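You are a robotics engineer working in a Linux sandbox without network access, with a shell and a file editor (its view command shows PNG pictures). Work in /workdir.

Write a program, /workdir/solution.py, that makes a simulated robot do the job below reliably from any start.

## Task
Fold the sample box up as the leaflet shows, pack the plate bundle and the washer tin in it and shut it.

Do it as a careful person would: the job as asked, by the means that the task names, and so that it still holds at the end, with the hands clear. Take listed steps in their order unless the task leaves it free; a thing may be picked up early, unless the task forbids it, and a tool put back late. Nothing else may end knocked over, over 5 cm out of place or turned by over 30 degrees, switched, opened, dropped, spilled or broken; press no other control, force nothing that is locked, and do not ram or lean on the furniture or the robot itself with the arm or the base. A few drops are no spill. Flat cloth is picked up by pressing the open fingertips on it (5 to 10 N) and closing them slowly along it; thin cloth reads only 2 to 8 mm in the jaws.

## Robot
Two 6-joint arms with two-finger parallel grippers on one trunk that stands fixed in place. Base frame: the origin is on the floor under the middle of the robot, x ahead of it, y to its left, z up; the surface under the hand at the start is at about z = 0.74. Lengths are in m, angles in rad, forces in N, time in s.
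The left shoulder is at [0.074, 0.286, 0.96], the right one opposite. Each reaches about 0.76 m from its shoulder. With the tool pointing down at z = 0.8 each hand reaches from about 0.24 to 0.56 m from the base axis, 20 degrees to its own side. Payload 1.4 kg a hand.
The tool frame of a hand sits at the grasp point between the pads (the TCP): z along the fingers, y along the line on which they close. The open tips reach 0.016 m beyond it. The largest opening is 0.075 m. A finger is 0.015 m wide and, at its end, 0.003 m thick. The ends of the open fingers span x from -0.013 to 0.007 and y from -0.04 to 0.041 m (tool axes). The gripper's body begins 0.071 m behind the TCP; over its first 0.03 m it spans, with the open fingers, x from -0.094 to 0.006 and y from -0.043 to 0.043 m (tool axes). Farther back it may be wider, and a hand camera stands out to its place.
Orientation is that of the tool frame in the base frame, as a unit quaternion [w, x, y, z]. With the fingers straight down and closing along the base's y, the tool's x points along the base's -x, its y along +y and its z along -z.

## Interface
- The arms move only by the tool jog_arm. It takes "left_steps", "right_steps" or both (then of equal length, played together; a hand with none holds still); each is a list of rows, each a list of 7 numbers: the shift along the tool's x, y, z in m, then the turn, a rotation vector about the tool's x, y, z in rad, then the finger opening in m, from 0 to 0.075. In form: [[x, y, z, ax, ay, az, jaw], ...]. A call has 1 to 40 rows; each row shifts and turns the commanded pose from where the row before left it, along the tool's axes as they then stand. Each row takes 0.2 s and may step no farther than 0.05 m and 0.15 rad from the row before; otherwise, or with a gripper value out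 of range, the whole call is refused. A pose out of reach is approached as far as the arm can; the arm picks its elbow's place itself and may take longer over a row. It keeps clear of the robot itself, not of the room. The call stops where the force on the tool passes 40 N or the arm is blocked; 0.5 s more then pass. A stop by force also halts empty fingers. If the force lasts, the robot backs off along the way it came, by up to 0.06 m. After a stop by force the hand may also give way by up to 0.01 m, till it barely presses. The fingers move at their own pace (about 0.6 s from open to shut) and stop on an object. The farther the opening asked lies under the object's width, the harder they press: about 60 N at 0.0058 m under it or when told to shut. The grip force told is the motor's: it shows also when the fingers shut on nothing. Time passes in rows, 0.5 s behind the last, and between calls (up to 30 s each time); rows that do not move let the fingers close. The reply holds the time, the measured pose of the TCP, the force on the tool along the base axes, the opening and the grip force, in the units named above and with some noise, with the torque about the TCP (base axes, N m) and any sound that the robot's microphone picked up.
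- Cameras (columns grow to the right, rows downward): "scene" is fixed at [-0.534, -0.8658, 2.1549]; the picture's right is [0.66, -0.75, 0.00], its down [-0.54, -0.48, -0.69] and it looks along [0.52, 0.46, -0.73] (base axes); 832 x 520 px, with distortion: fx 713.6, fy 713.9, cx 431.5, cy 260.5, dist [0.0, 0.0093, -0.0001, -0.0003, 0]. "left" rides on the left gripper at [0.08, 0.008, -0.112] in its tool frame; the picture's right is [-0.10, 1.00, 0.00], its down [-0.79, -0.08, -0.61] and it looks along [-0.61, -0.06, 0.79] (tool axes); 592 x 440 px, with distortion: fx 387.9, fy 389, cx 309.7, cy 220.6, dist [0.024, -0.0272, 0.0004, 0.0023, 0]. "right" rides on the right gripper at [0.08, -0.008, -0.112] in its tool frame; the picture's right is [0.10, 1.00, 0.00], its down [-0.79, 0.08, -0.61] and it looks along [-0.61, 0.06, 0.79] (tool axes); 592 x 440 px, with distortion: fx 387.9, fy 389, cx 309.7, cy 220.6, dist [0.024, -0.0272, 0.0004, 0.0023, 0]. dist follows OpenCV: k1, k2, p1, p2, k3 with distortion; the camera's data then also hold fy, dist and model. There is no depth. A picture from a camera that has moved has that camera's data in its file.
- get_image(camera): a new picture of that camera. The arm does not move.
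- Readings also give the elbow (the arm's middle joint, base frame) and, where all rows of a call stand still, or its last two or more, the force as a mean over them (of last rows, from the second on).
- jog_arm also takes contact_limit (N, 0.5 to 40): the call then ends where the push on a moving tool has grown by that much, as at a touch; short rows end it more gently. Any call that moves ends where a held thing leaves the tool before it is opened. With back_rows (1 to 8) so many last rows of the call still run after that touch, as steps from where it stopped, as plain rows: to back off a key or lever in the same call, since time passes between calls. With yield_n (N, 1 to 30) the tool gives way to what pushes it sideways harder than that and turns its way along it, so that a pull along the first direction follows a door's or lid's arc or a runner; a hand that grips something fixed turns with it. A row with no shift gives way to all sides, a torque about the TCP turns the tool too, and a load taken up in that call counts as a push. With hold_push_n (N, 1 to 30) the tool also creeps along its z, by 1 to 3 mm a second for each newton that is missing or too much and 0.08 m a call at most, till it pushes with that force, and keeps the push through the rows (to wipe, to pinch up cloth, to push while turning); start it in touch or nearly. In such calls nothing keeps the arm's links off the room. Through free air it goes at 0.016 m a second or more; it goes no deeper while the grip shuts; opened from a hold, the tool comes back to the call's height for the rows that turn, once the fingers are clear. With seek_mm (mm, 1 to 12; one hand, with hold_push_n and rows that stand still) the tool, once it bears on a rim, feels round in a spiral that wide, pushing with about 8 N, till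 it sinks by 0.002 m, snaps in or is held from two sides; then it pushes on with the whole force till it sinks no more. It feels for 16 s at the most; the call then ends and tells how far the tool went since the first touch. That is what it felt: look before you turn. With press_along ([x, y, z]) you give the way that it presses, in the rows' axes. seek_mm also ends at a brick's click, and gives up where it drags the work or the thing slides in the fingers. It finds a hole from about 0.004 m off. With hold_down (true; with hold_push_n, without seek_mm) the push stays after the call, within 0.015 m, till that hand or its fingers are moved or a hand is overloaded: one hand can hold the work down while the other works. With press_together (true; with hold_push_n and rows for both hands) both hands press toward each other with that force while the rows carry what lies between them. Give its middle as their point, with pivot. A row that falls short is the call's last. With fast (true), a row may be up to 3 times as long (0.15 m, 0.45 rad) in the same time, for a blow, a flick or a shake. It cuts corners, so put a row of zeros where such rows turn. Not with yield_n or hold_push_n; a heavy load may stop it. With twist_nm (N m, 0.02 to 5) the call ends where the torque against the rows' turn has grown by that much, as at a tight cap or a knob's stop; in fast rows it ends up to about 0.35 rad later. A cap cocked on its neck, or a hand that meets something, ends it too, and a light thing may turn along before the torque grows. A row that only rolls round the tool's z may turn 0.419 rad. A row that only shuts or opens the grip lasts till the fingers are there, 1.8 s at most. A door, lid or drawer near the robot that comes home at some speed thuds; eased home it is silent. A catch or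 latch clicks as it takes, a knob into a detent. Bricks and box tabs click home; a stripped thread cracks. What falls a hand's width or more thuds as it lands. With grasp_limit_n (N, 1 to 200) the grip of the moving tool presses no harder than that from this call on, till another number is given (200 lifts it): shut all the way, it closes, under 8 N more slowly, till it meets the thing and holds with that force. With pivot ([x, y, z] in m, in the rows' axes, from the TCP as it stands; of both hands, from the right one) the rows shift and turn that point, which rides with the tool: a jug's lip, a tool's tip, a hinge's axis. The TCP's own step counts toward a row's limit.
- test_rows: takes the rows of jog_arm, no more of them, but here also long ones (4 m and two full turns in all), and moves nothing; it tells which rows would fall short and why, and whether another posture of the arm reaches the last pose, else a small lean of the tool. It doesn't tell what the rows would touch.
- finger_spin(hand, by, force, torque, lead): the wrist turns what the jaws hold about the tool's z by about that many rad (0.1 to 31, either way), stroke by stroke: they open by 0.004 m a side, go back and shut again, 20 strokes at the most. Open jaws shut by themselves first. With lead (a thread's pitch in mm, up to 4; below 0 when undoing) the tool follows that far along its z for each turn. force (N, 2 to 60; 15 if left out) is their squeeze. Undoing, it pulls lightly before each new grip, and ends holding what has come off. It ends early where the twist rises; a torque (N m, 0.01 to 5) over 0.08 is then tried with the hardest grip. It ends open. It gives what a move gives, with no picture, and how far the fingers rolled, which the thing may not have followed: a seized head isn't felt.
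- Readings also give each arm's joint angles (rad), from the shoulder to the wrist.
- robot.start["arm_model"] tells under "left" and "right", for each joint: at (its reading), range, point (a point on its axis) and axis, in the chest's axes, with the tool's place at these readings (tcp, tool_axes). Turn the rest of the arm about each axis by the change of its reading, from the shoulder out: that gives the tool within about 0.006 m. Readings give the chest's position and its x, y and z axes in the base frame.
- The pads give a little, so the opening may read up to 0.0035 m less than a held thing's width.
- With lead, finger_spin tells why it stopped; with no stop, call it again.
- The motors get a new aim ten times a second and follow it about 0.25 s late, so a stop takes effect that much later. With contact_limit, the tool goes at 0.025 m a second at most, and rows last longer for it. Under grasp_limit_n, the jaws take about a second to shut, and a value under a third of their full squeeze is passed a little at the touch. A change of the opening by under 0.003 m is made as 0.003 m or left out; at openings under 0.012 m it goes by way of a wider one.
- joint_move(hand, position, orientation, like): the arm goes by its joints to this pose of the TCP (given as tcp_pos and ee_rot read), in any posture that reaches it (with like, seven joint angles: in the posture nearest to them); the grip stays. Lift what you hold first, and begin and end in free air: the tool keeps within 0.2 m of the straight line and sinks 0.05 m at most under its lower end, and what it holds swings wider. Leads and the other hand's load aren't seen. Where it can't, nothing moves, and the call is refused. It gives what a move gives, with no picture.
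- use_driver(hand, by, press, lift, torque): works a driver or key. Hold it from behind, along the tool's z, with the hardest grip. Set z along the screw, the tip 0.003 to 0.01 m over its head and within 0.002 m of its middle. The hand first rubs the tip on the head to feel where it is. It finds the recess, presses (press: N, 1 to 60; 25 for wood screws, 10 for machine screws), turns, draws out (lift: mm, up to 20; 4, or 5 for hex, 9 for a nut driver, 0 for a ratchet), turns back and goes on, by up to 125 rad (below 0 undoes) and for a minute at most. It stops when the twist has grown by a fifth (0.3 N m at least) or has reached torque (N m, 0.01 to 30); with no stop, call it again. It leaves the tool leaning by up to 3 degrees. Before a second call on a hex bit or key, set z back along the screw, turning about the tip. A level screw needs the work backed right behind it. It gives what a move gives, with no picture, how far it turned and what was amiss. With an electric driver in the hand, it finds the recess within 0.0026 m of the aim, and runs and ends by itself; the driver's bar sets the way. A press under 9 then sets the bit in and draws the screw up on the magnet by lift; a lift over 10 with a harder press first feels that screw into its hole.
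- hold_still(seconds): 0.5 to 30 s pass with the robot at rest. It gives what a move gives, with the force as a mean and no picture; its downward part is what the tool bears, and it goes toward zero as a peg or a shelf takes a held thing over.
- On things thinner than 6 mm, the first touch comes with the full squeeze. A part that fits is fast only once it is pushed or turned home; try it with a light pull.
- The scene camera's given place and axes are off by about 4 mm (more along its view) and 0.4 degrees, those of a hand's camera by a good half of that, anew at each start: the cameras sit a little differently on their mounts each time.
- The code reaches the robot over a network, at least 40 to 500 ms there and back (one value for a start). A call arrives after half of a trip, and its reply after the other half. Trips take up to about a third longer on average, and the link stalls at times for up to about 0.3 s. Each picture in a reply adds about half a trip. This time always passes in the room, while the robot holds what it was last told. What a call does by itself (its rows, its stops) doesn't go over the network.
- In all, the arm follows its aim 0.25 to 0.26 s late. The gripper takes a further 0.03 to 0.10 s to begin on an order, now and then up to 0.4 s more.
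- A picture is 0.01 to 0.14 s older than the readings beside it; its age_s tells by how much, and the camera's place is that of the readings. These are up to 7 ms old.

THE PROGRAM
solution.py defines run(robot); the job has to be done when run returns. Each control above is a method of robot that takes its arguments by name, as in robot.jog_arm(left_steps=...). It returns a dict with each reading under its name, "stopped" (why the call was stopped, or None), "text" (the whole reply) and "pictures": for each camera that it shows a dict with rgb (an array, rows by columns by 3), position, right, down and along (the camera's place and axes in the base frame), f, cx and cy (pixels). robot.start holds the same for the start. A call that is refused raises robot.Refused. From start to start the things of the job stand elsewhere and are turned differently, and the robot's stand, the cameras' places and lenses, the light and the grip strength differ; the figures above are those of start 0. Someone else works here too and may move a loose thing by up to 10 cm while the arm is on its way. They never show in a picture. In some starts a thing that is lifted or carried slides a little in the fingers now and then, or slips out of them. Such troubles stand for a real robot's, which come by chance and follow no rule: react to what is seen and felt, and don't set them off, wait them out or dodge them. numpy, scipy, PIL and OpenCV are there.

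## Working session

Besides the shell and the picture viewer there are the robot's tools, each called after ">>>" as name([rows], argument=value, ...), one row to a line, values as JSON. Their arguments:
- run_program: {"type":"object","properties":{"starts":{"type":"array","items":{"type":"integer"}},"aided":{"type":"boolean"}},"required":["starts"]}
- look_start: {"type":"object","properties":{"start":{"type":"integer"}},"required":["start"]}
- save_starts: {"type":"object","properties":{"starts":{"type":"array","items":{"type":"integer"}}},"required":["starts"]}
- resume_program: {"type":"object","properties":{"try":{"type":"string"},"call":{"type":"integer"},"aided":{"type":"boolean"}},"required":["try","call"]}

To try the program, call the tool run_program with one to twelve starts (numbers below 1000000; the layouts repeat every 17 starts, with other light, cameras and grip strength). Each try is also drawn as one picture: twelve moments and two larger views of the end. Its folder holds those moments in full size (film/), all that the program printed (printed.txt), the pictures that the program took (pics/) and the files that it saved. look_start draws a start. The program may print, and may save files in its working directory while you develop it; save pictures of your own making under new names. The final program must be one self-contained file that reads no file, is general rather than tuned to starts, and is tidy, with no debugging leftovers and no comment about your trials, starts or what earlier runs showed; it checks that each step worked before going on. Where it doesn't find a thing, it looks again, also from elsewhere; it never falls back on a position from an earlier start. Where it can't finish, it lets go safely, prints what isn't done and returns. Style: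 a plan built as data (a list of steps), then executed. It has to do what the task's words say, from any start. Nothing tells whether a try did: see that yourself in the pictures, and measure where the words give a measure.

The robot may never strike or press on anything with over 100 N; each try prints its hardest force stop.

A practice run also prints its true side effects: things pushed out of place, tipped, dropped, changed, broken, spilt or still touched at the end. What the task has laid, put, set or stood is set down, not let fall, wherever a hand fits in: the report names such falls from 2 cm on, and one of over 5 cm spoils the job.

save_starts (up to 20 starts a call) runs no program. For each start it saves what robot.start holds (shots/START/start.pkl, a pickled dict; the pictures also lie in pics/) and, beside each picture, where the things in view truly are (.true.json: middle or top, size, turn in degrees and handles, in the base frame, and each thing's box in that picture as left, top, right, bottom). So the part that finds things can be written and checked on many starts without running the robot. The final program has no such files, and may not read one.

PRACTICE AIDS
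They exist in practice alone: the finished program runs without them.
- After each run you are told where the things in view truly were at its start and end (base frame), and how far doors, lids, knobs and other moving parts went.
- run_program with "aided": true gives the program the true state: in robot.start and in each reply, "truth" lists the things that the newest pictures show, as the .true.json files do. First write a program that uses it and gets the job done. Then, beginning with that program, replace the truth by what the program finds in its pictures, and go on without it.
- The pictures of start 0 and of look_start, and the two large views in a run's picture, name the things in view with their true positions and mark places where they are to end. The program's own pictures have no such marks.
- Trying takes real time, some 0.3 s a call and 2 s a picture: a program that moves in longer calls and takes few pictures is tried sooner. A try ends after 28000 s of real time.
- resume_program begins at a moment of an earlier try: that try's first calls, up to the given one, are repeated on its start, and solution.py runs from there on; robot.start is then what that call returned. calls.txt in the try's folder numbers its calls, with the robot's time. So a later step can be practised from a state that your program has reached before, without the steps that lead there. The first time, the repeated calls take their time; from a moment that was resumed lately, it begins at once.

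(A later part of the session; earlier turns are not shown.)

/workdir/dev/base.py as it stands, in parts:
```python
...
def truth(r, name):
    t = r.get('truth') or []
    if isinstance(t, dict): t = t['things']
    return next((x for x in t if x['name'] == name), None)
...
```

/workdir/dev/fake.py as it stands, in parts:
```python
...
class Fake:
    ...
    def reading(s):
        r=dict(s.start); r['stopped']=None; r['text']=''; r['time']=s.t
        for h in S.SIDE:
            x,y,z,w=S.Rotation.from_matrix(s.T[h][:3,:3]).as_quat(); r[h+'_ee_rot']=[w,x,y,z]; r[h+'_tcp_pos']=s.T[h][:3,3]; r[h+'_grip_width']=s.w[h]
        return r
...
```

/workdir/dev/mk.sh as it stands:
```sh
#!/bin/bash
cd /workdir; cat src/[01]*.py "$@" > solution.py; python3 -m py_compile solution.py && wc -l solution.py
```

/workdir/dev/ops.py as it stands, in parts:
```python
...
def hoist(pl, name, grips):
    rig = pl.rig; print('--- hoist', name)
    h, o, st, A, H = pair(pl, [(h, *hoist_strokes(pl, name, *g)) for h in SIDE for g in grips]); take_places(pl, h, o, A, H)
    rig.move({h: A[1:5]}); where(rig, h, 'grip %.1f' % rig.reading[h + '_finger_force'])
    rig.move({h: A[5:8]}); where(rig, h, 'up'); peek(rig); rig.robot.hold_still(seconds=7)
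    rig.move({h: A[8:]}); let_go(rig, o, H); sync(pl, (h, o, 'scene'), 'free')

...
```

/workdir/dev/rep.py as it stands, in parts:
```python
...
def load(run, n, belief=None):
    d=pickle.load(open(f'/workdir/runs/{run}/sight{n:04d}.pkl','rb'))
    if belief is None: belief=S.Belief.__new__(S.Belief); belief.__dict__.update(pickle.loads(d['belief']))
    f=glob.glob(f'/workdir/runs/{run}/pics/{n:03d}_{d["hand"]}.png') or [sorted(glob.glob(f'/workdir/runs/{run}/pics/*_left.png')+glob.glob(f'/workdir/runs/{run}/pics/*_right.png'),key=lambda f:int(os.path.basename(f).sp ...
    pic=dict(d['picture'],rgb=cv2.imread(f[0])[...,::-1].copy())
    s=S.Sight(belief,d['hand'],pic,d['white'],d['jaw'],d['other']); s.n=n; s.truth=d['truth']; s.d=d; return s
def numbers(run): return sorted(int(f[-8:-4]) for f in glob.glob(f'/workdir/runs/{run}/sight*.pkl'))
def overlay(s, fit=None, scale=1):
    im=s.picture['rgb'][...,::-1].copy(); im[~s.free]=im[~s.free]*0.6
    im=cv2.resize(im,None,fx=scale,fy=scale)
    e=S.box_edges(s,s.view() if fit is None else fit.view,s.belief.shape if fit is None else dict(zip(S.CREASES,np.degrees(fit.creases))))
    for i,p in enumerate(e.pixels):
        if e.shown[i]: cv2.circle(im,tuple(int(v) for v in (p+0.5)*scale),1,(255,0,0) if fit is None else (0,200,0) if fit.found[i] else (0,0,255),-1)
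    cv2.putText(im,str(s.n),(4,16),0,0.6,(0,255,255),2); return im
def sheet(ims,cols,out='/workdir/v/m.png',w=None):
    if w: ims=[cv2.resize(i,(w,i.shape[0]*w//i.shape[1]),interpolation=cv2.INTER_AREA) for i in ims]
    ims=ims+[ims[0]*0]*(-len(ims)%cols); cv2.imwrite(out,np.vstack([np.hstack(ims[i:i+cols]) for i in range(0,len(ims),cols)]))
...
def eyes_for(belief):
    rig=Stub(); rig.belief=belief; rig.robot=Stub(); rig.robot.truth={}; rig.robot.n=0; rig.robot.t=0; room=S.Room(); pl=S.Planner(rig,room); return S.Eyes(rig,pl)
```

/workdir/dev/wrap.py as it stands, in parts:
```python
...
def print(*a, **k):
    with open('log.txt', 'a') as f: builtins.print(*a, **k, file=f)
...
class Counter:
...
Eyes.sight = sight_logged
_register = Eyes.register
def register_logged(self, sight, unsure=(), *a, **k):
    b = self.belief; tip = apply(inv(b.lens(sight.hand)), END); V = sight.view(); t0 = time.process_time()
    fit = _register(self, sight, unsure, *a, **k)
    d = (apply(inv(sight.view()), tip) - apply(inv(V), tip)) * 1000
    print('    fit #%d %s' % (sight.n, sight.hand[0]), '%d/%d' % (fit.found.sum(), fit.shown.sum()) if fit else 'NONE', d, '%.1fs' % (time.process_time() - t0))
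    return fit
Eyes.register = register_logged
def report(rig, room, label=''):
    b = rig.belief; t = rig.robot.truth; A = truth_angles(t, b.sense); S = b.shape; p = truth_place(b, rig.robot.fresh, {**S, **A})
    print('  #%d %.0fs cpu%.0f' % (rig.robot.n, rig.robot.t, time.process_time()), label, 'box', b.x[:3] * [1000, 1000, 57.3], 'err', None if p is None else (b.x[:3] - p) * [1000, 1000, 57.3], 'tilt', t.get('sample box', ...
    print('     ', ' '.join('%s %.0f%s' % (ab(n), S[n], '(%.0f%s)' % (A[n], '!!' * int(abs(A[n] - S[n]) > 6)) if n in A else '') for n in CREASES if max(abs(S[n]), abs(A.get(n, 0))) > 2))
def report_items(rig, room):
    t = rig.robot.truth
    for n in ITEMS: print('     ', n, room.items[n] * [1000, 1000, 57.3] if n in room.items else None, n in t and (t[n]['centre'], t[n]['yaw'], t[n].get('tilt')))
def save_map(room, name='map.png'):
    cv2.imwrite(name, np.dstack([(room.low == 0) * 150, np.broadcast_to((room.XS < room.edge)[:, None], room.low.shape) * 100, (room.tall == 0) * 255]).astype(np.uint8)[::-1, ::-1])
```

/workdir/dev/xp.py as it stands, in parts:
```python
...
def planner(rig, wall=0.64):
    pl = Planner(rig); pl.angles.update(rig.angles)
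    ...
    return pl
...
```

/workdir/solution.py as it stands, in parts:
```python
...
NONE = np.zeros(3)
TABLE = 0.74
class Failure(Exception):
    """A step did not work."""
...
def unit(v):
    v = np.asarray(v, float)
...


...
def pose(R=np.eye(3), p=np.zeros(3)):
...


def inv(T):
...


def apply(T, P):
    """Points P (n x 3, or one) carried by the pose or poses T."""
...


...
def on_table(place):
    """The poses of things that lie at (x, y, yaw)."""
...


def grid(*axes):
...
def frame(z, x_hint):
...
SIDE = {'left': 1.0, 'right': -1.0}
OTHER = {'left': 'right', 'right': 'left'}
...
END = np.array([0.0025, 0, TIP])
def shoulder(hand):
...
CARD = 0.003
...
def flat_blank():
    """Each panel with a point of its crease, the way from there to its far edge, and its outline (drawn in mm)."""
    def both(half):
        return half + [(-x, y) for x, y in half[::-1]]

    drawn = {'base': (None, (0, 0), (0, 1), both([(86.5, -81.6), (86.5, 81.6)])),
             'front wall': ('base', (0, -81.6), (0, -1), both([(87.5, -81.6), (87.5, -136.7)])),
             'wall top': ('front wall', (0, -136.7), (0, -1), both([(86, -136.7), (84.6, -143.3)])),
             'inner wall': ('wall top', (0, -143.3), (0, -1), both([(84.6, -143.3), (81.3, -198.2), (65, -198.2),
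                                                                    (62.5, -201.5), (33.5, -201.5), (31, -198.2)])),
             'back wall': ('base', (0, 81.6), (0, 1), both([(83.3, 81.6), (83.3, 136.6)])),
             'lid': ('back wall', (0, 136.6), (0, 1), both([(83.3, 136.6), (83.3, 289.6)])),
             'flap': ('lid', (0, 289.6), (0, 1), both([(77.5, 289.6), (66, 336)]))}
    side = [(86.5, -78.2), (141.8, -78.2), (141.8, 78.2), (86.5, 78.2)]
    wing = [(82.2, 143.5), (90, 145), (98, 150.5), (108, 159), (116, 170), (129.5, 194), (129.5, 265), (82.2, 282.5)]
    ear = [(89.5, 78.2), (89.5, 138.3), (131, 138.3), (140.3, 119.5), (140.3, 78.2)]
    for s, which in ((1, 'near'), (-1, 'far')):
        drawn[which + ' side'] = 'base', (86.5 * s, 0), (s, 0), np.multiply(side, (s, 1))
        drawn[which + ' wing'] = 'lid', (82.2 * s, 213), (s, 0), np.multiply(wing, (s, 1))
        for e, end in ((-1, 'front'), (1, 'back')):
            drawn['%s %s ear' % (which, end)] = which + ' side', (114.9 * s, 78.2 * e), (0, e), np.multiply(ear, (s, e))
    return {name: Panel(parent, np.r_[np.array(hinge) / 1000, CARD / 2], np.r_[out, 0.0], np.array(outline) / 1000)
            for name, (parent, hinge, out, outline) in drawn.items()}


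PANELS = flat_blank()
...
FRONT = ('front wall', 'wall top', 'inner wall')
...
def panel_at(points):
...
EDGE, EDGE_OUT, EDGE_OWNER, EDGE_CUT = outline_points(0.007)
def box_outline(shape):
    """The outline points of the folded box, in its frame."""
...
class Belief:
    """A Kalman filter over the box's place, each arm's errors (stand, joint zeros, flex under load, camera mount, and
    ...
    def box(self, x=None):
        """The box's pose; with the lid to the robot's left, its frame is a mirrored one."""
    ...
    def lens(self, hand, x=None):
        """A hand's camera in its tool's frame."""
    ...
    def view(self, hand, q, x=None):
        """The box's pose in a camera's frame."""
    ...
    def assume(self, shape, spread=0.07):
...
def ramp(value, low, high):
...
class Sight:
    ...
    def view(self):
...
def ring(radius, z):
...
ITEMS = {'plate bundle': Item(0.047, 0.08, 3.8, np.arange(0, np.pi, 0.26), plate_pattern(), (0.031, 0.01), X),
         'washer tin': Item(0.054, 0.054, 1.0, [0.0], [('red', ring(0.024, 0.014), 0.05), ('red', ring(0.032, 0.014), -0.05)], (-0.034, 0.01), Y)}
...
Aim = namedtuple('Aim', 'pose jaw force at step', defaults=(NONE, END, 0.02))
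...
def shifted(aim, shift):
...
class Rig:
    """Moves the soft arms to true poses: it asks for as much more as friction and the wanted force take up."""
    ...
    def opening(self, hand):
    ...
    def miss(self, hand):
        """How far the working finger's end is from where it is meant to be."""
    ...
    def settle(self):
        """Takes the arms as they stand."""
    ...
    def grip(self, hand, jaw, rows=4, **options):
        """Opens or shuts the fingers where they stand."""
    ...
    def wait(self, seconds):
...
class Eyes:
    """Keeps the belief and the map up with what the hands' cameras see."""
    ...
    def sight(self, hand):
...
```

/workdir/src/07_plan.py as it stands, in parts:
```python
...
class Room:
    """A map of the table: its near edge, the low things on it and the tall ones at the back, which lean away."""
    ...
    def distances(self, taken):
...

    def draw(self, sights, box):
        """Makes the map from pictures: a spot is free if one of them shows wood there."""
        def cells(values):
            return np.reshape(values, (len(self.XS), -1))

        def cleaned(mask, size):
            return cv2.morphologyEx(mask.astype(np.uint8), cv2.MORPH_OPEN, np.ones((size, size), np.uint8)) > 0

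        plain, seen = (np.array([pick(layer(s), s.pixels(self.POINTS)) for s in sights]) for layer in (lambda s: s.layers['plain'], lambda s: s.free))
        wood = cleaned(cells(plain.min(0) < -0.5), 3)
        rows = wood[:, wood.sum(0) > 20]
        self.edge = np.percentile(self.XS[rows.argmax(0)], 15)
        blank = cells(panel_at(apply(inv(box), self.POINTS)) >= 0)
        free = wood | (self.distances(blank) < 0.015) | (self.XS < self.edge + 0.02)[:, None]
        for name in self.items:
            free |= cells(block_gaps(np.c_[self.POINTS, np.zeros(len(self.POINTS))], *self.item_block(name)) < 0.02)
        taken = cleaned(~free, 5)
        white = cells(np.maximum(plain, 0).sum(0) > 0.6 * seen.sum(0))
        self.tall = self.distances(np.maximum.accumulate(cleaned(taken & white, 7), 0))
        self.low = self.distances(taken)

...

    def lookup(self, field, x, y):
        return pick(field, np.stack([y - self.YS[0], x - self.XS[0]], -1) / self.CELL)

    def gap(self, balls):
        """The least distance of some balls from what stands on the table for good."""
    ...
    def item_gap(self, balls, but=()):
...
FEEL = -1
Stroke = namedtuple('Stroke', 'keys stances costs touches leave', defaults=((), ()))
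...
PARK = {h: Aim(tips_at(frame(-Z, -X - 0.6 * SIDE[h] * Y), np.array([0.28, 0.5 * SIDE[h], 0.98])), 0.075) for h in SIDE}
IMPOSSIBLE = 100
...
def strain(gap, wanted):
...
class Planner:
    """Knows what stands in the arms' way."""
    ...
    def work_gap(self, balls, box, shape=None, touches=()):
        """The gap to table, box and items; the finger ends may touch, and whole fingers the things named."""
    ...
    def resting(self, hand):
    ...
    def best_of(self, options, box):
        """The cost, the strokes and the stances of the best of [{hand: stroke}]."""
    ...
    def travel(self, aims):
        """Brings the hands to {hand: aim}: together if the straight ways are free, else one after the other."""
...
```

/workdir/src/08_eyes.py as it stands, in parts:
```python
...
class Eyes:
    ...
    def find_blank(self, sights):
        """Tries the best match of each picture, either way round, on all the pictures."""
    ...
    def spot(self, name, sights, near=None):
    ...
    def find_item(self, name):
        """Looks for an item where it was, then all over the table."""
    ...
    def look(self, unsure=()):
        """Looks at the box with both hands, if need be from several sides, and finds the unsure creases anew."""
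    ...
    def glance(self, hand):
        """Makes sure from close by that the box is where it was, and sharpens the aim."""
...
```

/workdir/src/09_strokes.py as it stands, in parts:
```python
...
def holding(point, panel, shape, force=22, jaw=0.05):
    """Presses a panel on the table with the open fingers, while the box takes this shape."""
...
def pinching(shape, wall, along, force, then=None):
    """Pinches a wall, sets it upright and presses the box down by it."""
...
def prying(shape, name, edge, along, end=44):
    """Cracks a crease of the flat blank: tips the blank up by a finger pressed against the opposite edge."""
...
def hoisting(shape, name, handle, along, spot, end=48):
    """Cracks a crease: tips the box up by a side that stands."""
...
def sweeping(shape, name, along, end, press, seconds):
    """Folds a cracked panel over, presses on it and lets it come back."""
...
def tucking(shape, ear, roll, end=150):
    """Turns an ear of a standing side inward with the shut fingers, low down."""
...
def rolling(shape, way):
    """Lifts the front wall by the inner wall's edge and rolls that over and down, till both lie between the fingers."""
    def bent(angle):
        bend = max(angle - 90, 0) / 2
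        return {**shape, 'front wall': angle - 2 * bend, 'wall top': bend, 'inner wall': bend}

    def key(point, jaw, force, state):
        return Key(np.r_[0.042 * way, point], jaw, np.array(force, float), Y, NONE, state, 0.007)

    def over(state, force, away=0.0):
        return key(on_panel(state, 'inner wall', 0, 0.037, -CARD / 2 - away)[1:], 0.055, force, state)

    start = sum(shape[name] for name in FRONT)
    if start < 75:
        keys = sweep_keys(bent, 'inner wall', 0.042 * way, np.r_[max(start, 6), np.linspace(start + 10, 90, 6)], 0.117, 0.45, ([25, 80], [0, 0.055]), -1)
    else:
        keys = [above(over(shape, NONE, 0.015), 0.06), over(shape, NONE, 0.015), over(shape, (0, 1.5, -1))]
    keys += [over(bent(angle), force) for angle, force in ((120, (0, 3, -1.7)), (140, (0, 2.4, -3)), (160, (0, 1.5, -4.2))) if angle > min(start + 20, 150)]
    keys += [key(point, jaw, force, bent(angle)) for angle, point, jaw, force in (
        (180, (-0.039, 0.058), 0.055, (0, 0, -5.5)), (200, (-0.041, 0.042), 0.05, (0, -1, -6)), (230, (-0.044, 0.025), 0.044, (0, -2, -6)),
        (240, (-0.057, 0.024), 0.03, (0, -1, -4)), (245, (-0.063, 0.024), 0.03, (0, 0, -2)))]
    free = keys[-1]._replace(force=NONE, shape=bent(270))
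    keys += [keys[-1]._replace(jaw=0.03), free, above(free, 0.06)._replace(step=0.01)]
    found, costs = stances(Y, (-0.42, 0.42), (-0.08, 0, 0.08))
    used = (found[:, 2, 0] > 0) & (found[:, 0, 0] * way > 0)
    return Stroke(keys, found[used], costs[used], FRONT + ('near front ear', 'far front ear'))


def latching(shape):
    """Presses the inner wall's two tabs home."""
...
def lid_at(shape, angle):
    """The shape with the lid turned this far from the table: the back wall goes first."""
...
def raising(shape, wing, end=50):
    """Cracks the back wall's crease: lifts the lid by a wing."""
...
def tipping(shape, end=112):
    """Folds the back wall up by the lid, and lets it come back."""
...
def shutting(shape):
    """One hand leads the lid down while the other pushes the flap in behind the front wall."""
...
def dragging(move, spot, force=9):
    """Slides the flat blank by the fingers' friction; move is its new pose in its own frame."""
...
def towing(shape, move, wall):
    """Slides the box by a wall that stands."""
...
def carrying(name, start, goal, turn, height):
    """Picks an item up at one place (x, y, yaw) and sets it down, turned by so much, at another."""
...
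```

View /workdir/v/leaf.png

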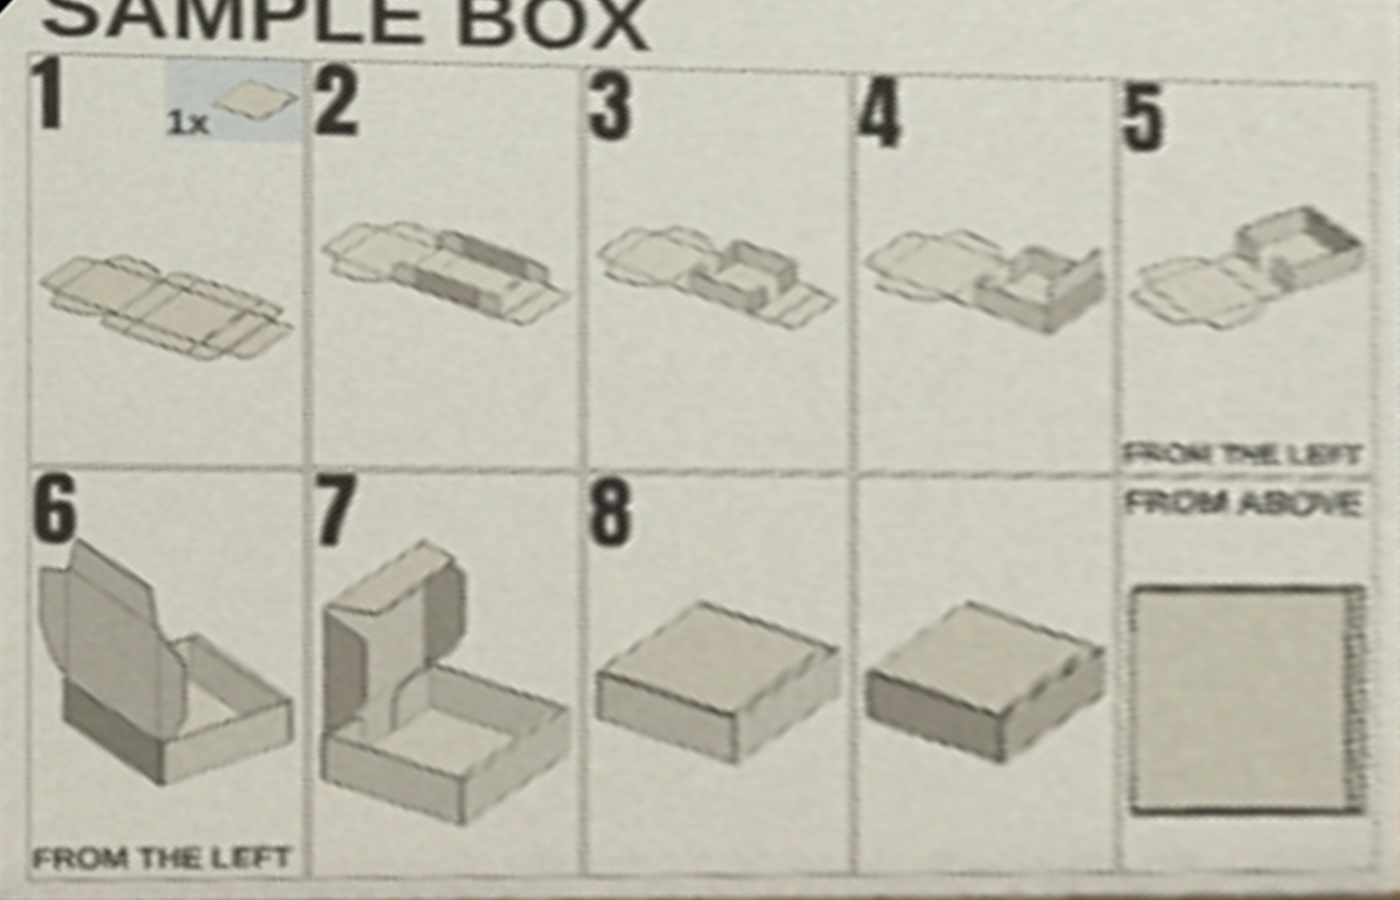

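```bash
cd /workdir; cat > src/10_job.py <<'E'


# ---------------------------------------------------------------- the work

EASY = 12
ROOM_INSIDE = np.array([[-0.07, -0.062], [0.07, 0.076]])


def wrapped(angle, period=2 * np.pi):
    return (angle + period / 2) % period - period / 2


class Job:
    """Does the steps of a plan, and checks each in the pictures."""

    def __init__(self, robot):
        self.belief, self.room = Belief(robot.start), Room()
        self.rig = Rig(robot, self.belief)
        self.planner = Planner(self.rig, self.room)
        self.eyes = Eyes(self.rig, self.planner)
        self.station = self.zone = self.doubts = self.way_back = None
        self.packed, self.attempt = set(), 0

    # ---- strokes

    def pairs(self, roles, strokes):
        """Options for Planner.best_of: the hand at the box's 'front' or 'lid' end does each (stroke, the other hand's)."""
        front = 'left' if self.belief.sense > 0 else 'right'
        hands = [front if role == 'front' else OTHER[front] for role in roles]
        return [dict(zip((hand, OTHER[hand]), pair)) for hand in hands for pair in strokes]

    def follow(self, stances, ways):
        """Leads the hands through {hand: keys} in step, staying where the first hand's keys say so."""
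        (first, keys), rise = next(iter(ways.items())), 0.0
        stops = [number for number, key in enumerate(keys[:-1], 1) if key.then] + [len(keys)]
        for start, stop in zip([0] + stops, stops):
            self.rig.move({h: [shifted(self.planner.aim(stances[h], key), rise * Z) for key in way[start:stop]] for h, way in ways.items()})
            if keys[stop - 1].then == FEEL:
                rise = np.clip(self.rig.miss(first)[2], -0.004, 0.004)
            elif keys[stop - 1].then:
                self.rig.wait(keys[stop - 1].then)

    def take_places(self, strokes, stances):
        aims = {h: self.planner.aim(stances[h], stroke.keys[0]) for h, stroke in strokes.items()}
        self.planner.travel({**aims, **{h: PARK[h] for h in SIDE if h not in aims}})

    def prepare(self, options, may_slide=True):
        """Brings the hands to the start of the best option, after sliding the box to where one is easy if none is."""
        cost, strokes, stances = self.planner.best_of(options, self.belief.box())
        place = self.better_place(options, cost) if cost > EASY and may_slide else None
        if place is not None:
            self.slide(place)
            cost, strokes, stances = self.planner.best_of(options, self.belief.box())
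        if strokes is None:
            raise Failure('the hands find no room for it')
        self.take_places(strokes, stances)
        for hand in strokes:
            self.eyes.glance(hand)
        return strokes, stances

    def perform(self, strokes, stances):
        """One hand may hold the box first and let go last."""
        holds = {h: stroke for h, stroke in strokes.items() if stroke.leave}
        for hand, hold in holds.items():
            self.follow(stances, {hand: hold.keys})
        self.follow(stances, {h: stroke.keys for h, stroke in strokes.items() if h not in holds})
        for hand, hold in holds.items():
            self.follow(stances, {hand: hold.leave})

    def fold(self, options, expected):
        """Does the best of the options, after which some creases should have about these angles."""
        chosen = self.prepare(options)
        self.doubts = list(expected)
        self.perform(*chosen)
        self.belief.assume(expected, 0.15)

    # ---- where the box lies

    def outlines(self, places):
        """The box's outline at these places, as balls."""
        points = apply(self.belief.box(places), box_outline(self.belief.shape)[EDGE_CUT][::2])
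        return np.concatenate([points, 0 * points[..., :1]], -1)

    def crowding(self, places):
        """The cost of sliding the box to each of these places, for what it would come near on the way and there."""
        now = self.belief.x[:3]
        gaps = self.room.gap(self.outlines(now + np.linspace(0, 1, 6)[:, None, None] * (places - now)))
        return strain(gaps[1:].min(0) - min(0.005, gaps[0, 0] - 0.004), 0.004) + strain(gaps[-1], 0.03)

    def survey(self):
        """Finds everything, and chooses the station: the place where both hands get at all sides of the box."""
        self.eyes.survey()
        now, sense = self.belief.x[:3], self.belief.sense
        ideal = np.array([np.clip(self.room.edge + 0.125, 0.405, 0.43), 0.11 * sense, now[2] - wrapped(now[2], np.pi)])
        changes = grid(np.arange(-0.09, 0.031, 0.005), np.arange(-0.05, 0.051, 0.01), np.arange(-2, 3) * 0.08)
        cost = changes ** 2 @ [2500, 400, 60] + self.crowding(ideal + changes)
        cost += 1.5 * ramp(self.room.item_gap(self.outlines(ideal + changes)), 0.05, 0.04)
        self.station = (ideal + changes)[cost.argmin()]
        way = [self.room.from_blank(self.belief.box(place)) for place in np.linspace(now, self.station, 9)]
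        self.zone = np.minimum(np.min(way, 0) - 0.012, way[-1] - 0.038)

    def better_place(self, options, cost):
        """A place near the station where one of the options is easier than this; None if there is none."""
        changes = grid((0, 0.015, -0.015, 0.03, -0.03), (0, 0.04, -0.04), (0, 0.2, -0.2))
        places = self.station + changes[np.argsort(changes ** 2 @ [2500, 400, 25], kind='stable')]
        loose = self.room.item_gap(self.outlines(places), self.packed)
        best = min(cost, IMPOSSIBLE) - 4, None
        for place in places[(self.crowding(places) < IMPOSSIBLE) & (loose > 0.01)][:20]:
            best = min(best, (self.planner.best_of(options, self.belief.box(place))[0], place), key=lambda b: b[0])
            if best[0] < EASY / 2:
                break
        return best[1]

    def distance_to(self, place):
        """How far the box's ends are from where they would be at a place."""
        ends = np.array([[0, -0.1, 0], [0, 0.22, 0]])
        return np.linalg.norm(apply(self.belief.box(place), ends) - apply(self.belief.box(), ends), axis=1).max()

    def slide(self, place):
        """Slides the box to a place, a piece at a time."""
        for _ in range(6):
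            far, shape = self.distance_to(place), self.belief.shape
            if far < 0.008:
                return
            goal = self.belief.x[:3] + (place - self.belief.x[:3]) / np.ceil(far / 0.085)
            move = inv(self.belief.box()) @ self.belief.box(goal)
            if shape['inner wall'] > 80:
                options = self.pairs(('front', 'lid'), [(towing(shape, move, 'front wall'),)])
            else:
                options = self.pairs(('front',), [(dragging(move, (x, -0.05)), dragging(move, (x, y))) for y in (0.22, 0.17) for x in (0, -0.055, 0.055)])
            chosen = self.prepare(options, may_slide=False)
            self.doubts = []
            self.perform(*chosen)
            self.belief.place(goal, 0.006, 0.025)
            self.take_stock()

    def bring_to_station(self):
        self.slide(self.station)

    # ---- folding

    def holds(self, spots, shape, force=22):
        return [holding(spot, list(PANELS)[panel_at(np.array(spot))], shape, force) for spot in spots]

    def pry(self, name, edge):
        strokes = [prying(self.belief.shape, name, edge, along, 44 + 4 * self.attempt) for along in (0, -0.03)]
        self.fold(self.pairs(('front', 'lid'), strokes), {name: 14})

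    def hoist(self, name, grips, end):
        strokes = [hoisting(self.belief.shape, name, *grip, end + 3 * self.attempt) for grip in grips]
        self.fold(self.pairs(('front', 'lid'), strokes), {name: 16})

    def sweep(self, name, role, along, end, press, spots):
        shape = self.belief.shape
        stroke = sweeping(shape, name, along, end, press, 8)
        self.fold(self.pairs((role,), [(stroke, hold) for hold in self.holds(spots, {**shape, name: end})]), {name: 0.57 * end})

    def tuck(self, ear, role, spots):
        shape = self.belief.shape
        self.fold(self.pairs((role,), [(tucking(shape, ear, roll), hold) for roll in (0.85, 0.5) for hold in self.holds(spots, shape, 12)]), {ear: 85})

    def roll(self):
        """Rolls the front wall over the ears, while the other hand sets first one side upright and then the other."""
        shape = self.belief.shape
        strokes, stances = self.prepare(self.pairs(('front',), [(rolling(shape, way), pinching(shape, 'far side', 0.045, 10)) for way in (1, -1)]))
        (hand, stroke), (other, hold) = strokes.items()
        self.doubts = ['wall top']
        self.follow(stances, {other: hold.keys})
        self.follow(stances, {hand: stroke.keys[:ROLL_PAUSE]})
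        self.follow(stances, {other: hold.leave})
        self.belief.assume({name: stroke.keys[ROLL_PAUSE - 1].shape[name] for name in FRONT})
        rest = Stroke(stroke.keys[ROLL_PAUSE - 1:], stances[hand][None], np.zeros(1), tuple(PANELS))
        holds = [pinching(self.belief.shape, 'near side', along, 12) for along in (0.045, 0.06)]
        _, strokes, stances = self.planner.best_of([{hand: rest, other: hold} for hold in holds], self.belief.box())
        if strokes is None:
            raise Failure('the other hand finds no room at the near side')
        self.planner.travel({other: self.planner.aim(stances[other], strokes[other].keys[0])})
        self.follow(stances, {other: strokes[other].keys})
        self.follow(stances, {hand: stroke.keys[ROLL_PAUSE:-2]})
        thickness = self.rig.grip(hand, 0.0, 8, grasp_limit_n=50)
        self.rig.grip(hand, stroke.keys[-2].jaw, 5, grasp_limit_n=200)
        self.follow(stances, {hand: stroke.keys[-2:]})
        self.follow(stances, {other: strokes[other].leave})
        self.belief.assume({name: 90 for name in FRONT + ('near side', 'far side', 'near front ear', 'far front ear')}, 0.04)
        if not 0.005 < thickness < WALL + 0.004:
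            raise Failure('the inner wall did not go in')

    def latch(self):
        self.fold(self.pairs(('front',), [(latching(self.belief.shape),)]), {name: 90 for name in FRONT})
        self.packed.add('tabs')

    def lid_holds(self, angle):
        shape = self.belief.shape
        return [pinching(shape, 'front wall', along, 8, lid_at(shape, angle)) for along in (-0.03, 0.03, -0.055, 0.055)]

    def lift_lid(self):
        strokes = [raising(self.belief.shape, wing) for wing in ('near wing', 'far wing')]
        self.fold(self.pairs(('lid',), [(stroke, hold) for stroke in strokes for hold in self.lid_holds(50)]), {'back wall': 20, 'lid': 0})

    def tip_lid(self):
        stroke = tipping(self.belief.shape)
        self.fold(self.pairs(('lid',), [(stroke, hold) for hold in self.lid_holds(112)]), {'back wall': 50, 'lid': 8})

    def shut(self):
        self.fold(self.pairs(('lid',), [shutting(self.belief.shape)]), {'back wall': 89, 'lid': 92})
        self.belief.assume({'flap': 87, 'near wing': 92, 'far wing': 92}, 0.03)

    # ---- the things to pack

    def beside_box(self, place):
        """A place on the table in the box's frame."""
        T = inv(self.belief.box()) @ on_table(place)
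        return np.array([T[0, 3], T[1, 3], np.arctan2(T[1, 0], T[0, 0])])

    def gripping(self, hand, name):
        return abs(self.rig.opening(hand) - ITEMS[name].across + 0.001) < 0.006

    def pick_up(self, name, goals, height):
        """Takes an item in such a way that it can be set down at one of the goals; gives the stances and the keys left."""
        self.eyes.find_item(name)
        start, round_one = self.beside_box(self.room.items[name]), len(ITEMS[name].turns) == 1
        strokes = [(carrying(name, start, goal, turn, height),) for goal in goals
                   for turn in sorted((0, 0.8, -0.8, 1.6, -1.6) if round_one else wrapped(goal[2] - start[2] + np.array([0, np.pi])), key=abs)]
        _, strokes, stances = self.planner.best_of(self.pairs(('lid', 'front'), strokes), self.belief.box())
        if strokes is None:
            raise Failure('no hand gets at the ' + name)
        self.take_places(strokes, stances)
        (hand, stroke), = strokes.items()
        seen = self.eyes.spot(name, [self.eyes.sight(hand)], self.room.items[name])
        change = self.beside_box(self.room.items[name]) - start
        turn = 0.0 if round_one else wrapped(change[2], np.pi)
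        if not seen or np.linalg.norm(change[:2]) > 0.025 or abs(turn) > 0.3:
            raise Failure('the %s is not where it was' % name)
        keys = [key._replace(point=key.point + change * [1, 1, 0], tilt=key.tilt + turn * Z) for key in stroke.keys[:4]]
        self.follow(stances, {hand: keys[:3]})
        self.rig.grip(hand, 0.0, 8, grasp_limit_n=60)
        if not self.gripping(hand, name):
            raise Failure('the fingers missed the ' + name)
        self.rig.carrying, self.way_back = hand, (name, [self.planner.aim(stances[hand], key) for key in keys])
        del self.room.items[name]
        self.follow(stances, {hand: keys[3:]})
        return stances, stroke.keys[4:]

    def carry(self, name, goals, height):
        stances, keys = self.pick_up(name, goals, height)
        hand = self.rig.carrying
        self.planner.travel({hand: self.planner.aim(stances[hand], keys[0])})
        if height:
            self.eyes.glance(hand)
        if not self.gripping(hand, name):
            raise Failure('the %s has slipped out' % name)
        self.follow(stances, {hand: keys[:3]})
        self.rig.carrying = None
        self.rig.grip(hand, keys[3].jaw, 5, grasp_limit_n=200)
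        self.follow(stances, {hand: keys[3:]})
        self.room.items[name] = np.r_[apply(self.belief.box(), keys[3].point)[:2], 0]
        self.eyes.find_item(name)

    def in_the_way(self, name):
        if name not in self.room.items:
            return 1
        return -self.room.lookup(self.zone, *self.room.item_outline(name)[:, :2].T).min()

    def clear_away(self, name):
        """Moves an item to the nearest free spot out of the blank's way."""
        room, (x, y) = self.room, Room.POINTS[:, :2].T
        if name not in room.items:
            return self.eyes.find_item(name)
        size = np.hypot(ITEMS[name].length, ITEMS[name].across) / 2
        reach = np.min([np.linalg.norm((Room.POINTS - shoulder(hand))[:, :2], axis=1) for hand in SIDE], 0)
        free = (room.lookup(self.zone, x, y) > size + 0.012) & (x > room.edge + size + 0.02) & (np.abs(reach - 0.38) < 0.14)
        balls = np.c_[Room.POINTS, np.full(len(x), size)][:, None]
        free &= (room.gap(balls) > 0.025) & (room.item_gap(balls, (name,)) > 0.03)
        spots = Room.POINTS[free, :2]
        spots = spots[np.argsort(np.linalg.norm(spots - room.items[name][:2], axis=1))][:200:40]
        self.carry(name, [self.beside_box(np.r_[spot, room.items[name][2]]) for spot in spots], 0.0)

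    def pack(self, name):
        self.doubts = []
        self.carry(name, [np.array(ITEMS[name].berth)], CARD)
        self.take_stock()
        points = apply(inv(self.belief.box()), self.room.item_outline(name))[:, :2]
        if (points > ROOM_INSIDE[0]).all() and (points < ROOM_INSIDE[1]).all():
            self.packed.add(name)

    # ---- carrying a plan out

    def take_stock(self):
        """Looks at the box if it was touched since the last look."""
        if self.doubts is not None and self.station is not None:
            names = ['wall top' if name in FRONT else 'lid' if name == 'back wall' else name for name in self.doubts]
            self.eyes.look(list(dict.fromkeys(names)))
        self.doubts = None

    def put_back(self):
        """Sets a carried item down where it was taken."""
        hand, (name, aims) = self.rig.carrying, self.way_back
        if self.gripping(hand, name):
            with suppress(Failure):
                self.planner.travel({hand: aims[3]})
                self.rig.move({hand: [aims[2]._replace(jaw=0.0, force=aims[3].force)]})
            with suppress(Failure):
                down = apply(self.rig.aim[hand].pose, END)[2] - TABLE
                self.rig.move({hand: [shifted(self.rig.aim[hand]._replace(force=NONE, step=0.005), -down * Z)]})
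        self.rig.carrying = None

    def withdraw(self):
        """Lets go, and draws the fingers back along their length."""
        rig = self.rig
        rig.settle()
        if rig.carrying:
            self.put_back()
        for hand in SIDE:
            with suppress(Failure):
                if rig.reading[hand + '_finger_force'] > 3:
                    rig.grip(hand, min(rig.opening(hand) + 0.025, 0.075), grasp_limit_n=200)
                for _ in range(4):
                    aim = rig.aim[hand]
                    if apply(aim.pose, END)[2] < TABLE + 0.08 or self.planner.work_gap(self.planner.resting(hand), self.belief.box()) < 0.025:
                        rig.move({hand: [shifted(aim._replace(step=0.012), 0.03 * unit(0.5 * Z - aim.pose[:3, 2]))]})
        self.doubts = self.doubts or []

    def achieve(self, step, plan):
        """Tries a step till the pictures show it done; the longer that takes, the more of its slack is granted."""
        for attempt in range(step.tries + 1):
            try:
                self.take_stock()
                if step.shortfall(self) <= step.slack * ramp(attempt, 1, 3):
                    return True
                if attempt < step.tries:
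                    for need in plan:
                        if need.title in step.needs and need.shortfall(self) > need.slack:
                            self.achieve(need, plan)
                    self.attempt = min(attempt, 2)
                    step.action(self, *step.arguments)
            except Failure as failure:
                print('%s: %s' % (step.title, failure))
                self.withdraw()
        return False


# ---------------------------------------------------------------- the plan

Step = namedtuple('Step', 'title action arguments shortfall slack needs tries', defaults=(0, (), 5))
Step.__doc__ = """What a Job is to do; by how much it is not yet done, and how much of that will do if need be;
and the earlier steps that have to hold still."""


def bent(degrees, *creases):
    return lambda job: degrees - sum(job.belief.shape[name] for name in creases)


def make_plan():
    plan = [Step('find the blank', Job.survey, (), lambda job: job.station is None, tries=2)]
    plan += [Step('move the %s aside' % name, Job.clear_away, (name,), lambda job, name=name: job.in_the_way(name), 0.02) for name in ITEMS]
    plan += [Step('slide the blank into reach', Job.bring_to_station, (), lambda job: job.distance_to(job.station) - 0.01, 0.02)]

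    on_base = ((0.02, 0.06), (-0.02, 0.06), (0, 0.11))
    across = [('far side', handle, (holder, 0.021)) for handle, holder in ((-0.03, 0.03), (-0.03, 0), (0.03, -0.03))]
    plan += [Step('crack the far side', Job.pry, ('far side', 'near side'), bent(9, 'far side'), 3),
             Step('stand the far side up', Job.sweep, ('far side', 'front', -0.03, 140, 20, on_base), bent(72, 'far side'), 8, ('crack the far side',)),
             Step('crack the near side', Job.hoist, ('near side', across, 48), bent(9, 'near side'), 3, ('stand the far side up',)),
             Step('stand the near side up', Job.sweep, ('near side', 'front', -0.03, 140, 20, on_base), bent(72, 'near side'), 8, ('crack the near side',))]

    for end, role, y in (('back', 'lid', -0.11), ('front', 'front', 0.11)):
        for side in ('far', 'near'):
            ear = '%s %s ear' % (side, end)
            plan += [Step('turn the %s in' % ear, Job.tuck, (ear, role, ((0, y), (0, 1.5 * y))), bent(68, ear), 10, ('stand the %s side up' % side,))]

    by_a_side = [(side, 0.045, (0, 0.032)) for side in ('near side', 'far side')]
    plan += [Step('crack the front wall', Job.hoist, ('front wall', by_a_side, 40), bent(8, *FRONT), 3),
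             Step('roll the front wall over', Job.roll, (), bent(250, *FRONT), 0,
                  ('turn the far front ear in', 'turn the near front ear in', 'crack the front wall')),
             Step('press its tabs home', Job.latch, (), lambda job: 'tabs' not in job.packed or bent(250, *FRONT)(job), 0, ('roll the front wall over',))]

    for wing, side, along, spots in (('far wing', 'near side', 0.02, ((0.02, 0.16), (0.04, 0.16), (0, 0.11))),
                                     ('near wing', 'far side', 0, ((-0.02, 0.17), (-0.04, 0.16), (0, 0.11)))):
        plan += [Step('crack the ' + wing, Job.hoist, (wing, [(side, 0.035, (y, 0.021)) for y in (-0.02, 0.01)], 48), bent(10, wing), 3),
                 Step('fold the ' + wing, Job.sweep, (wing, 'lid', along, 168, 0, spots), bent(91, wing), 4, ('crack the ' + wing,))]
    plan += [Step('crack the flap', Job.hoist, ('flap', [(side, 0.035, (0, 0.021)) for side in ('near side', 'far side')], 34), bent(10, 'flap'), 3),
             Step('fold the flap', Job.sweep, ('flap', 'lid', -0.035, 102, 0, ((0, 0.11), (0, 0.16))), bent(52, 'flap'), 10, ('crack the flap',)),
             Step('crack the back wall', Job.lift_lid, (), bent(12, 'back wall', 'lid'), 4),
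             Step('stand the back wall up', Job.tip_lid, (), bent(38, 'back wall'), 10, ('crack the back wall',))]

    plan += [Step('pack the ' + name, Job.pack, (name,), lambda job, name=name: name not in job.packed, tries=6) for name in ITEMS]
    return plan + [Step('shut the lid', Job.shut, (), bent(176, 'back wall', 'lid'), 2)]


def execute(job, plan):
    """Does the steps in turn; gives those that are not done."""
    for number, step in enumerate(plan):
        if not job.achieve(step, plan):
            return plan[number:]
    return []


def run(robot):
    job = Job(robot)
    left_undone = execute(job, make_plan())
    with suppress(Failure):
        job.planner.travel(PARK)
    print('Not done: ' + '; '.join(step.title for step in left_undone) if left_undone else 'The box is folded, packed and shut.')
E
python3 - <<'E'
import re
p='/workdir/src/07_plan.py'; s=open(p).read()
s=s.replace("""        blank = cells(panel_at(apply(inv(box), self.POINTS)) >= 0)
        free = wood | (self.distances(blank) < 0.015) | (self.XS < self.edge + 0.02)[:, None]
""","""        free = wood | (self.from_blank(box) < 0.015) | (self.XS < self.edge + 0.02)[:, None]
""")
s=s.replace("""    def draw(self, sights, box):""","""    def from_blank(self, box):
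        return self.distances((panel_at(apply(inv(box), self.POINTS)) >= 0).reshape(len(self.XS), -1))

    def draw(self, sights, box):""")
s=s.replace("""    def lookup(self, field, x, y):""","""    def item_outline(self, name):
        item = ITEMS[name]
        points = ring(item.across / 2, 0) if len(item.turns) == 1 else grid(*(np.linspace(-0.5, 0.5, 4) * size for size in (item.length, item.across)), [0])
        return apply(on_table(self.items[name]), points)

    def lookup(self, field, x, y):""")
open(p,'w').write(s)
E
cat > dev/wrap2.py <<'E'
E
python3 - <<'E'
p='/workdir/dev/wrap.py'; s=open(p).read()
a=s.index('_register = Eyes.register'); b=s.index('def report(')
s=s[:a]+'''_register = Eyes.register
def register_logged(self, sight, *a, **k):
    b = self.belief; tip = apply(inv(b.lens(sight.hand)), END); V = sight.view(); t0 = time.process_time()
    fit = _register(self, sight, *a, **k)
    d = (apply(inv(sight.view()), tip) - apply(inv(V), tip)) * 1000
    print('    fit #%d %s' % (sight.n, sight.hand[0]), '%d/%d' % (fit.found.sum(), fit.shown.sum()) if fit else 'NONE', d, '%.1fs' % (time.process_time() - t0))
    return fit
Eyes.register = register_logged
_best = Planner.best_of
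def best_logged(self, options, box):
    t0 = time.process_time(); r = _best(self, options, box)
    print('    plan cost %.1f' % r[0], 'option', [o is r[1] for o in options].index(True) if r[1] else None, 'of', len(options), {h[0]: (R[:, 2].round(2).tolist(), R[:, 0].round(2).tolist()) for h, R in (r[2] or {}).items()} if r[1] else '', 'at', box[:2, 3] * 1000, '%.1fs' % (time.process_time() - t0))
    return r
Planner.best_of = best_logged
_move = Rig.move
def move_logged(self, ways, **k):
    _move(self, ways, **k); B = inv(self.belief.box())
    for h in ways:
        a = self.aim[h]
        print('      #%d %s' % (self.robot.n, h[0]), 'aim', apply(B @ a.pose, a.at) * 1000, 'miss', B[:3, :3] @ self.miss(h) * 1000, 'F', B[:3, :3] @ self.reading[h + '_contact_force'], 'w%.1f' % (self.opening(h) * 1000))
Rig.move = move_logged
_grip = Rig.grip
def grip_logged(self, hand, jaw, *a, **k):
    w = _grip(self, hand, jaw, *a, **k); print('      #%d %s grip %.0f -> %.1f' % (self.robot.n, hand[0], jaw * 1000, w * 1000)); return w
Rig.grip = grip_logged
_stock = Job.take_stock
def stock_logged(self):
    d = self.doubts is not None and self.station is not None
    try: _stock(self)
    finally:
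        if d: report(self.rig, self.room)
Job.take_stock = stock_logged
_spot = Eyes.spot
def spot_logged(self, name, sights, near=None):
    r = _spot(self, name, sights, near); t = self.rig.robot.truth.get(name)
    print('    spot #%d' % self.rig.robot.n, name, self.room.items[name] * [1000, 1000, 57.3] if r else None, t and (t['centre'], t['yaw'], t.get('tilt'))); return r
Eyes.spot = spot_logged
RIG = ('jaw', 'sent', 'q', 'lag', 'aim', 'carrying')
def save_state(job, title):
    rig = job.rig
    d = dict(title=title, n=rig.robot.n, belief=vars(job.belief), room=vars(job.room), white=job.eyes.white, truth=rig.robot.truth,
             rig={k: getattr(rig, k) for k in RIG if k != 'aim'}, aim={h: tuple(a) for h, a in rig.aim.items()},
             job={k: v for k, v in vars(job).items() if k not in ('belief', 'room', 'rig', 'planner', 'eyes', 'way_back')})
    if not os.environ.get('OFFLINE'): pickle.dump(d, open('state%04d.pkl' % rig.robot.n, 'wb'))
def load_state(robot, path):
    d = pickle.load(open(path, 'rb')); robot.n = d['n']; robot.truth = d['truth']
    job = Job.__new__(Job); job.belief = Belief.__new__(Belief); vars(job.belief).update(d['belief']); job.room = Room(); vars(job.room).update(d['room'])
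    rig = job.rig = Rig.__new__(Rig); rig.robot, rig.belief, rig.reading = robot, job.belief, robot.start; vars(rig).update(d['rig']); rig.aim = {h: Aim(*a) for h, a in d['aim'].items()}
    job.planner = Planner(rig, job.room); job.eyes = Eyes(rig, job.planner); job.eyes.white = d['white']; job.way_back = None; vars(job).update(d['job'])
    return job, d['title']
class Enough(Exception): pass
def logged_plan(stop=None):
    def wrap(step):
        def action(job, *a):
            save_state(job, step.title)
            if step.title == stop: raise Enough
            print('=== #%d %.0fs' % (job.rig.robot.n, job.rig.robot.t), step.title, 'attempt', job.attempt); step.action(job, *a)
            if step.action is Job.survey: report(job.rig, job.room); print('edge %.3f station' % job.room.edge, job.station * [1000, 1000, 57.3]); save_map(job.room)
        return step._replace(action=action)
    return [wrap(s) for s in make_plan()]
def dev_run(robot, stop=None, resume=None):
    robot = Counter(robot); plan = logged_plan(stop); first = 0
    if resume:
        job, title = load_state(robot, resume); first = [s.title for s in plan].index(title)
    else: job = Job(robot)
    undone = None
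    try:
        for step in plan[first:]:
            if step.title == stop: job.take_stock(); save_state(job, stop); break
            if not job.achieve(step, plan): undone = step.title; break
        with suppress(Failure): job.planner.travel(PARK)
    except Enough: pass
    except Exception: print(traceback.format_exc()); undone = 'CRASH'
    print('END', undone, '%.0fs' % robot.t); builtins.print('END', undone)
'''+s[b:]
open(p,'w').write(s)
E
rm dev/wrap2.py
cat > dev/t1.py <<'E'
def run(robot): dev_run(robot, stop='move the plate bundle aside')
E
dev/mk.sh dev/wrap.py dev/t1.py; grep -n "^def bent\|^def shifted\|^def pick\b" solution.py
```

```text
2081 solution.py
434:def pick(image, pixels):
708:def shifted(aim, shift):
1893:def bent(degrees, *creases):
```

```bash
cd /workdir; sed -i 's/^def bent(degrees, \*creases):/def short_of(degrees, *creases):/; s/, bent(\([0-9]\)/, short_of(\1/g; s/or bent(250/or short_of(250/' src/10_job.py; grep -n "bent(" src/10_job.py; dev/mk.sh dev/wrap.py dev/t1.py
cat > dev/o1.py <<'E'
from rep import *
ims=[]
for run in sys.argv[1:]:
    ns=numbers(run); b=load(run,ns[0]).belief; ss=[load(run,n,b) for n in ns[:4]]; e=eyes_for(b); t=time.time()
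    for s in ss: e.rig.robot.truth.update(s.truth)
    e.rig.robot.fresh=e.rig.robot.truth
    print(e.find_blank(ss))
    for n in S.ITEMS: e.spot(n,ss)
    e.room.draw(ss,b.box()); S.report(e.rig,e.room,run); S.report_items(e.rig,e.room); print('edge',e.room.edge,time.time()-t); S.save_map(e.room,'/workdir/v/map.png')
    ims+=[overlay(s) for s in ss]+[cv2.resize(cv2.imread('/workdir/v/map.png'),(592,440),interpolation=0)]
sheet(ims,5,w=390)
E
cd dev; python3 o1.py 068_start11 068_start3 2>&1 | tail -70
```

```text
2081 solution.py
    fit #7 l 130/138 [-2.9 16.8  2.9] 0.1s
    fit #4 l 63/66 [-6.8  1.3  0.7] 0.0s
    fit #5 r 71/71 [18.5  0.6 -0. ] 0.1s
    fit #8 r 136/143 [ 0.5  0.9 -0.2] 0.0s
    fit #8 r 136/143 [  0.9 -22.2   1.3] 0.1s
    fit #4 l 62/65 [-18.5   0.3  -1.5] 0.1s
    fit #5 r 71/71 [ 1.4 -2.8 -1. ] 0.0s
    fit #7 l 129/137 [ 1.6 -2.2  5.6] 0.0s
    fit #4 l 62/66 [5.4 8.6 1.4] 0.1s
    fit #5 r 71/71 [31.8 -4.1 -0.5] 0.1s
    fit #7 l 130/138 [ 2.  -2.8  5.4] 0.0s
    fit #8 r 135/143 [0.4 0.4 0.2] 0.0s
    fit #7 l 69/118 [-9.   4.4  0.8] 0.1s
    fit #4 l 44/121 [0. 0. 0.] 0.0s
    fit #5 r NONE [0. 0. 0.] 0.0s
    fit #8 r 36/103 [0. 0. 0.] 0.1s
    fit #4 l 26/117 [0. 0. 0.] 0.1s
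    fit #5 r 10/73 [0. 0. 0.] 0.1s
    fit #7 l 25/158 [0. 0. 0.] 0.1s
    fit #8 r 23/101 [0. 0. 0.] 0.1s
    fit #8 r 48/150 [0. 0. 0.] 0.1s
    fit #4 l 31/75 [0. 0. 0.] 0.1s
    fit #5 r 31/69 [0. 0. 0.] 0.1s
    fit #7 l 51/139 [0. 0. 0.] 0.1s
True
    spot #0 plate bundle [ 370.5 -300.6  125.5] ([0.375, -0.301, 0.748], -54.0, 0)
    spot #0 washer tin [ 560.4 -323.8    0. ] ([0.567, -0.323, 0.748], -119.0, 0)
  #0 0s cpu4 068_start11 box [434.9  86.5 179.2] err [ 0.5 -0.3 -1. ] tilt 0
      
      plate bundle [ 370.5 -300.6  125.5] ([0.375, -0.301, 0.748], -54.0, 0)
      washer tin [ 560.4 -323.8    0. ] ([0.567, -0.323, 0.748], -119.0, 0)
edge 0.2699999999999999 3.372101306915283
    fit #8 r 142/175 [-4.9 24.2  6.1] 0.1s
    fit #4 l 57/64 [-27.7 -14.6   1.7] 0.1s
    fit #5 r 65/65 [ 1.4  5.4 -0.3] 0.0s
    fit #7 l 154/169 [ 3.4 -3.9  1.8] 0.0s
    fit #7 l 154/169 [ 10.  -22.1   3.3] 0.1s
    fit #4 l 57/64 [-0.1  1.7  0.2] 0.0s
    fit #5 r 65/65 [3.  2.4 1.8] 0.1s
    fit #8 r 142/175 [-1.3 -6.7  2.9] 0.0s
    fit #7 l 65/179 [0. 0. 0.] 0.1s
    fit #4 l 20/40 [0. 0. 0.] 0.1s
    fit #5 r 18/90 [0. 0. 0.] 0.1s
    fit #8 r 50/183 [0. 0. 0.] 0.1s
    fit #5 r 65/65 [-9.6  3.4 -0.1] 0.1s
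    fit #4 l 57/64 [-30.  -19.8   0.7] 0.1s
    fit #7 l 154/169 [ 1.6 -3.7  2.3] 0.1s
    fit #8 r 142/175 [-1.8 -6.5  3.3] 0.1s
    fit #8 r 57/184 [0. 0. 0.] 0.1s
    fit #4 l 22/44 [0. 0. 0.] 0.1s
    fit #5 r 36/61 [-32.4  75.5 -11.2] 0.1s
    fit #7 l 54/182 [0. 0. 0.] 0.1s
    fit #5 r 30/151 [0. 0. 0.] 0.1s
    fit #4 l 23/32 [-17.8  87.2   3.9] 0.1s
    fit #7 l 70/163 [0. 0. 0.] 0.1s
    fit #8 r 88/137 [ -6.6 103.2   4. ] 0.1s
True
    spot #0 plate bundle [ 350.4 -326.4   14.3] ([0.365, -0.323, 0.748], 16.0, 0)
    spot #0 washer tin [ 499.8 -339.     0. ] ([0.517, -0.332, 0.748], -102.0, 0)
  #0 0s cpu8 068_start3 box [397.2 -68.3  41.1] err [-10.   -3.8  -1.3] tilt 0
      
      plate bundle [ 350.4 -326.4   14.3] ([0.365, -0.323, 0.748], 16.0, 0)
      washer tin [ 499.8 -339.     0. ] ([0.517, -0.332, 0.748], -102.0, 0)
edge 0.23499999999999993 3.4112772941589355
```

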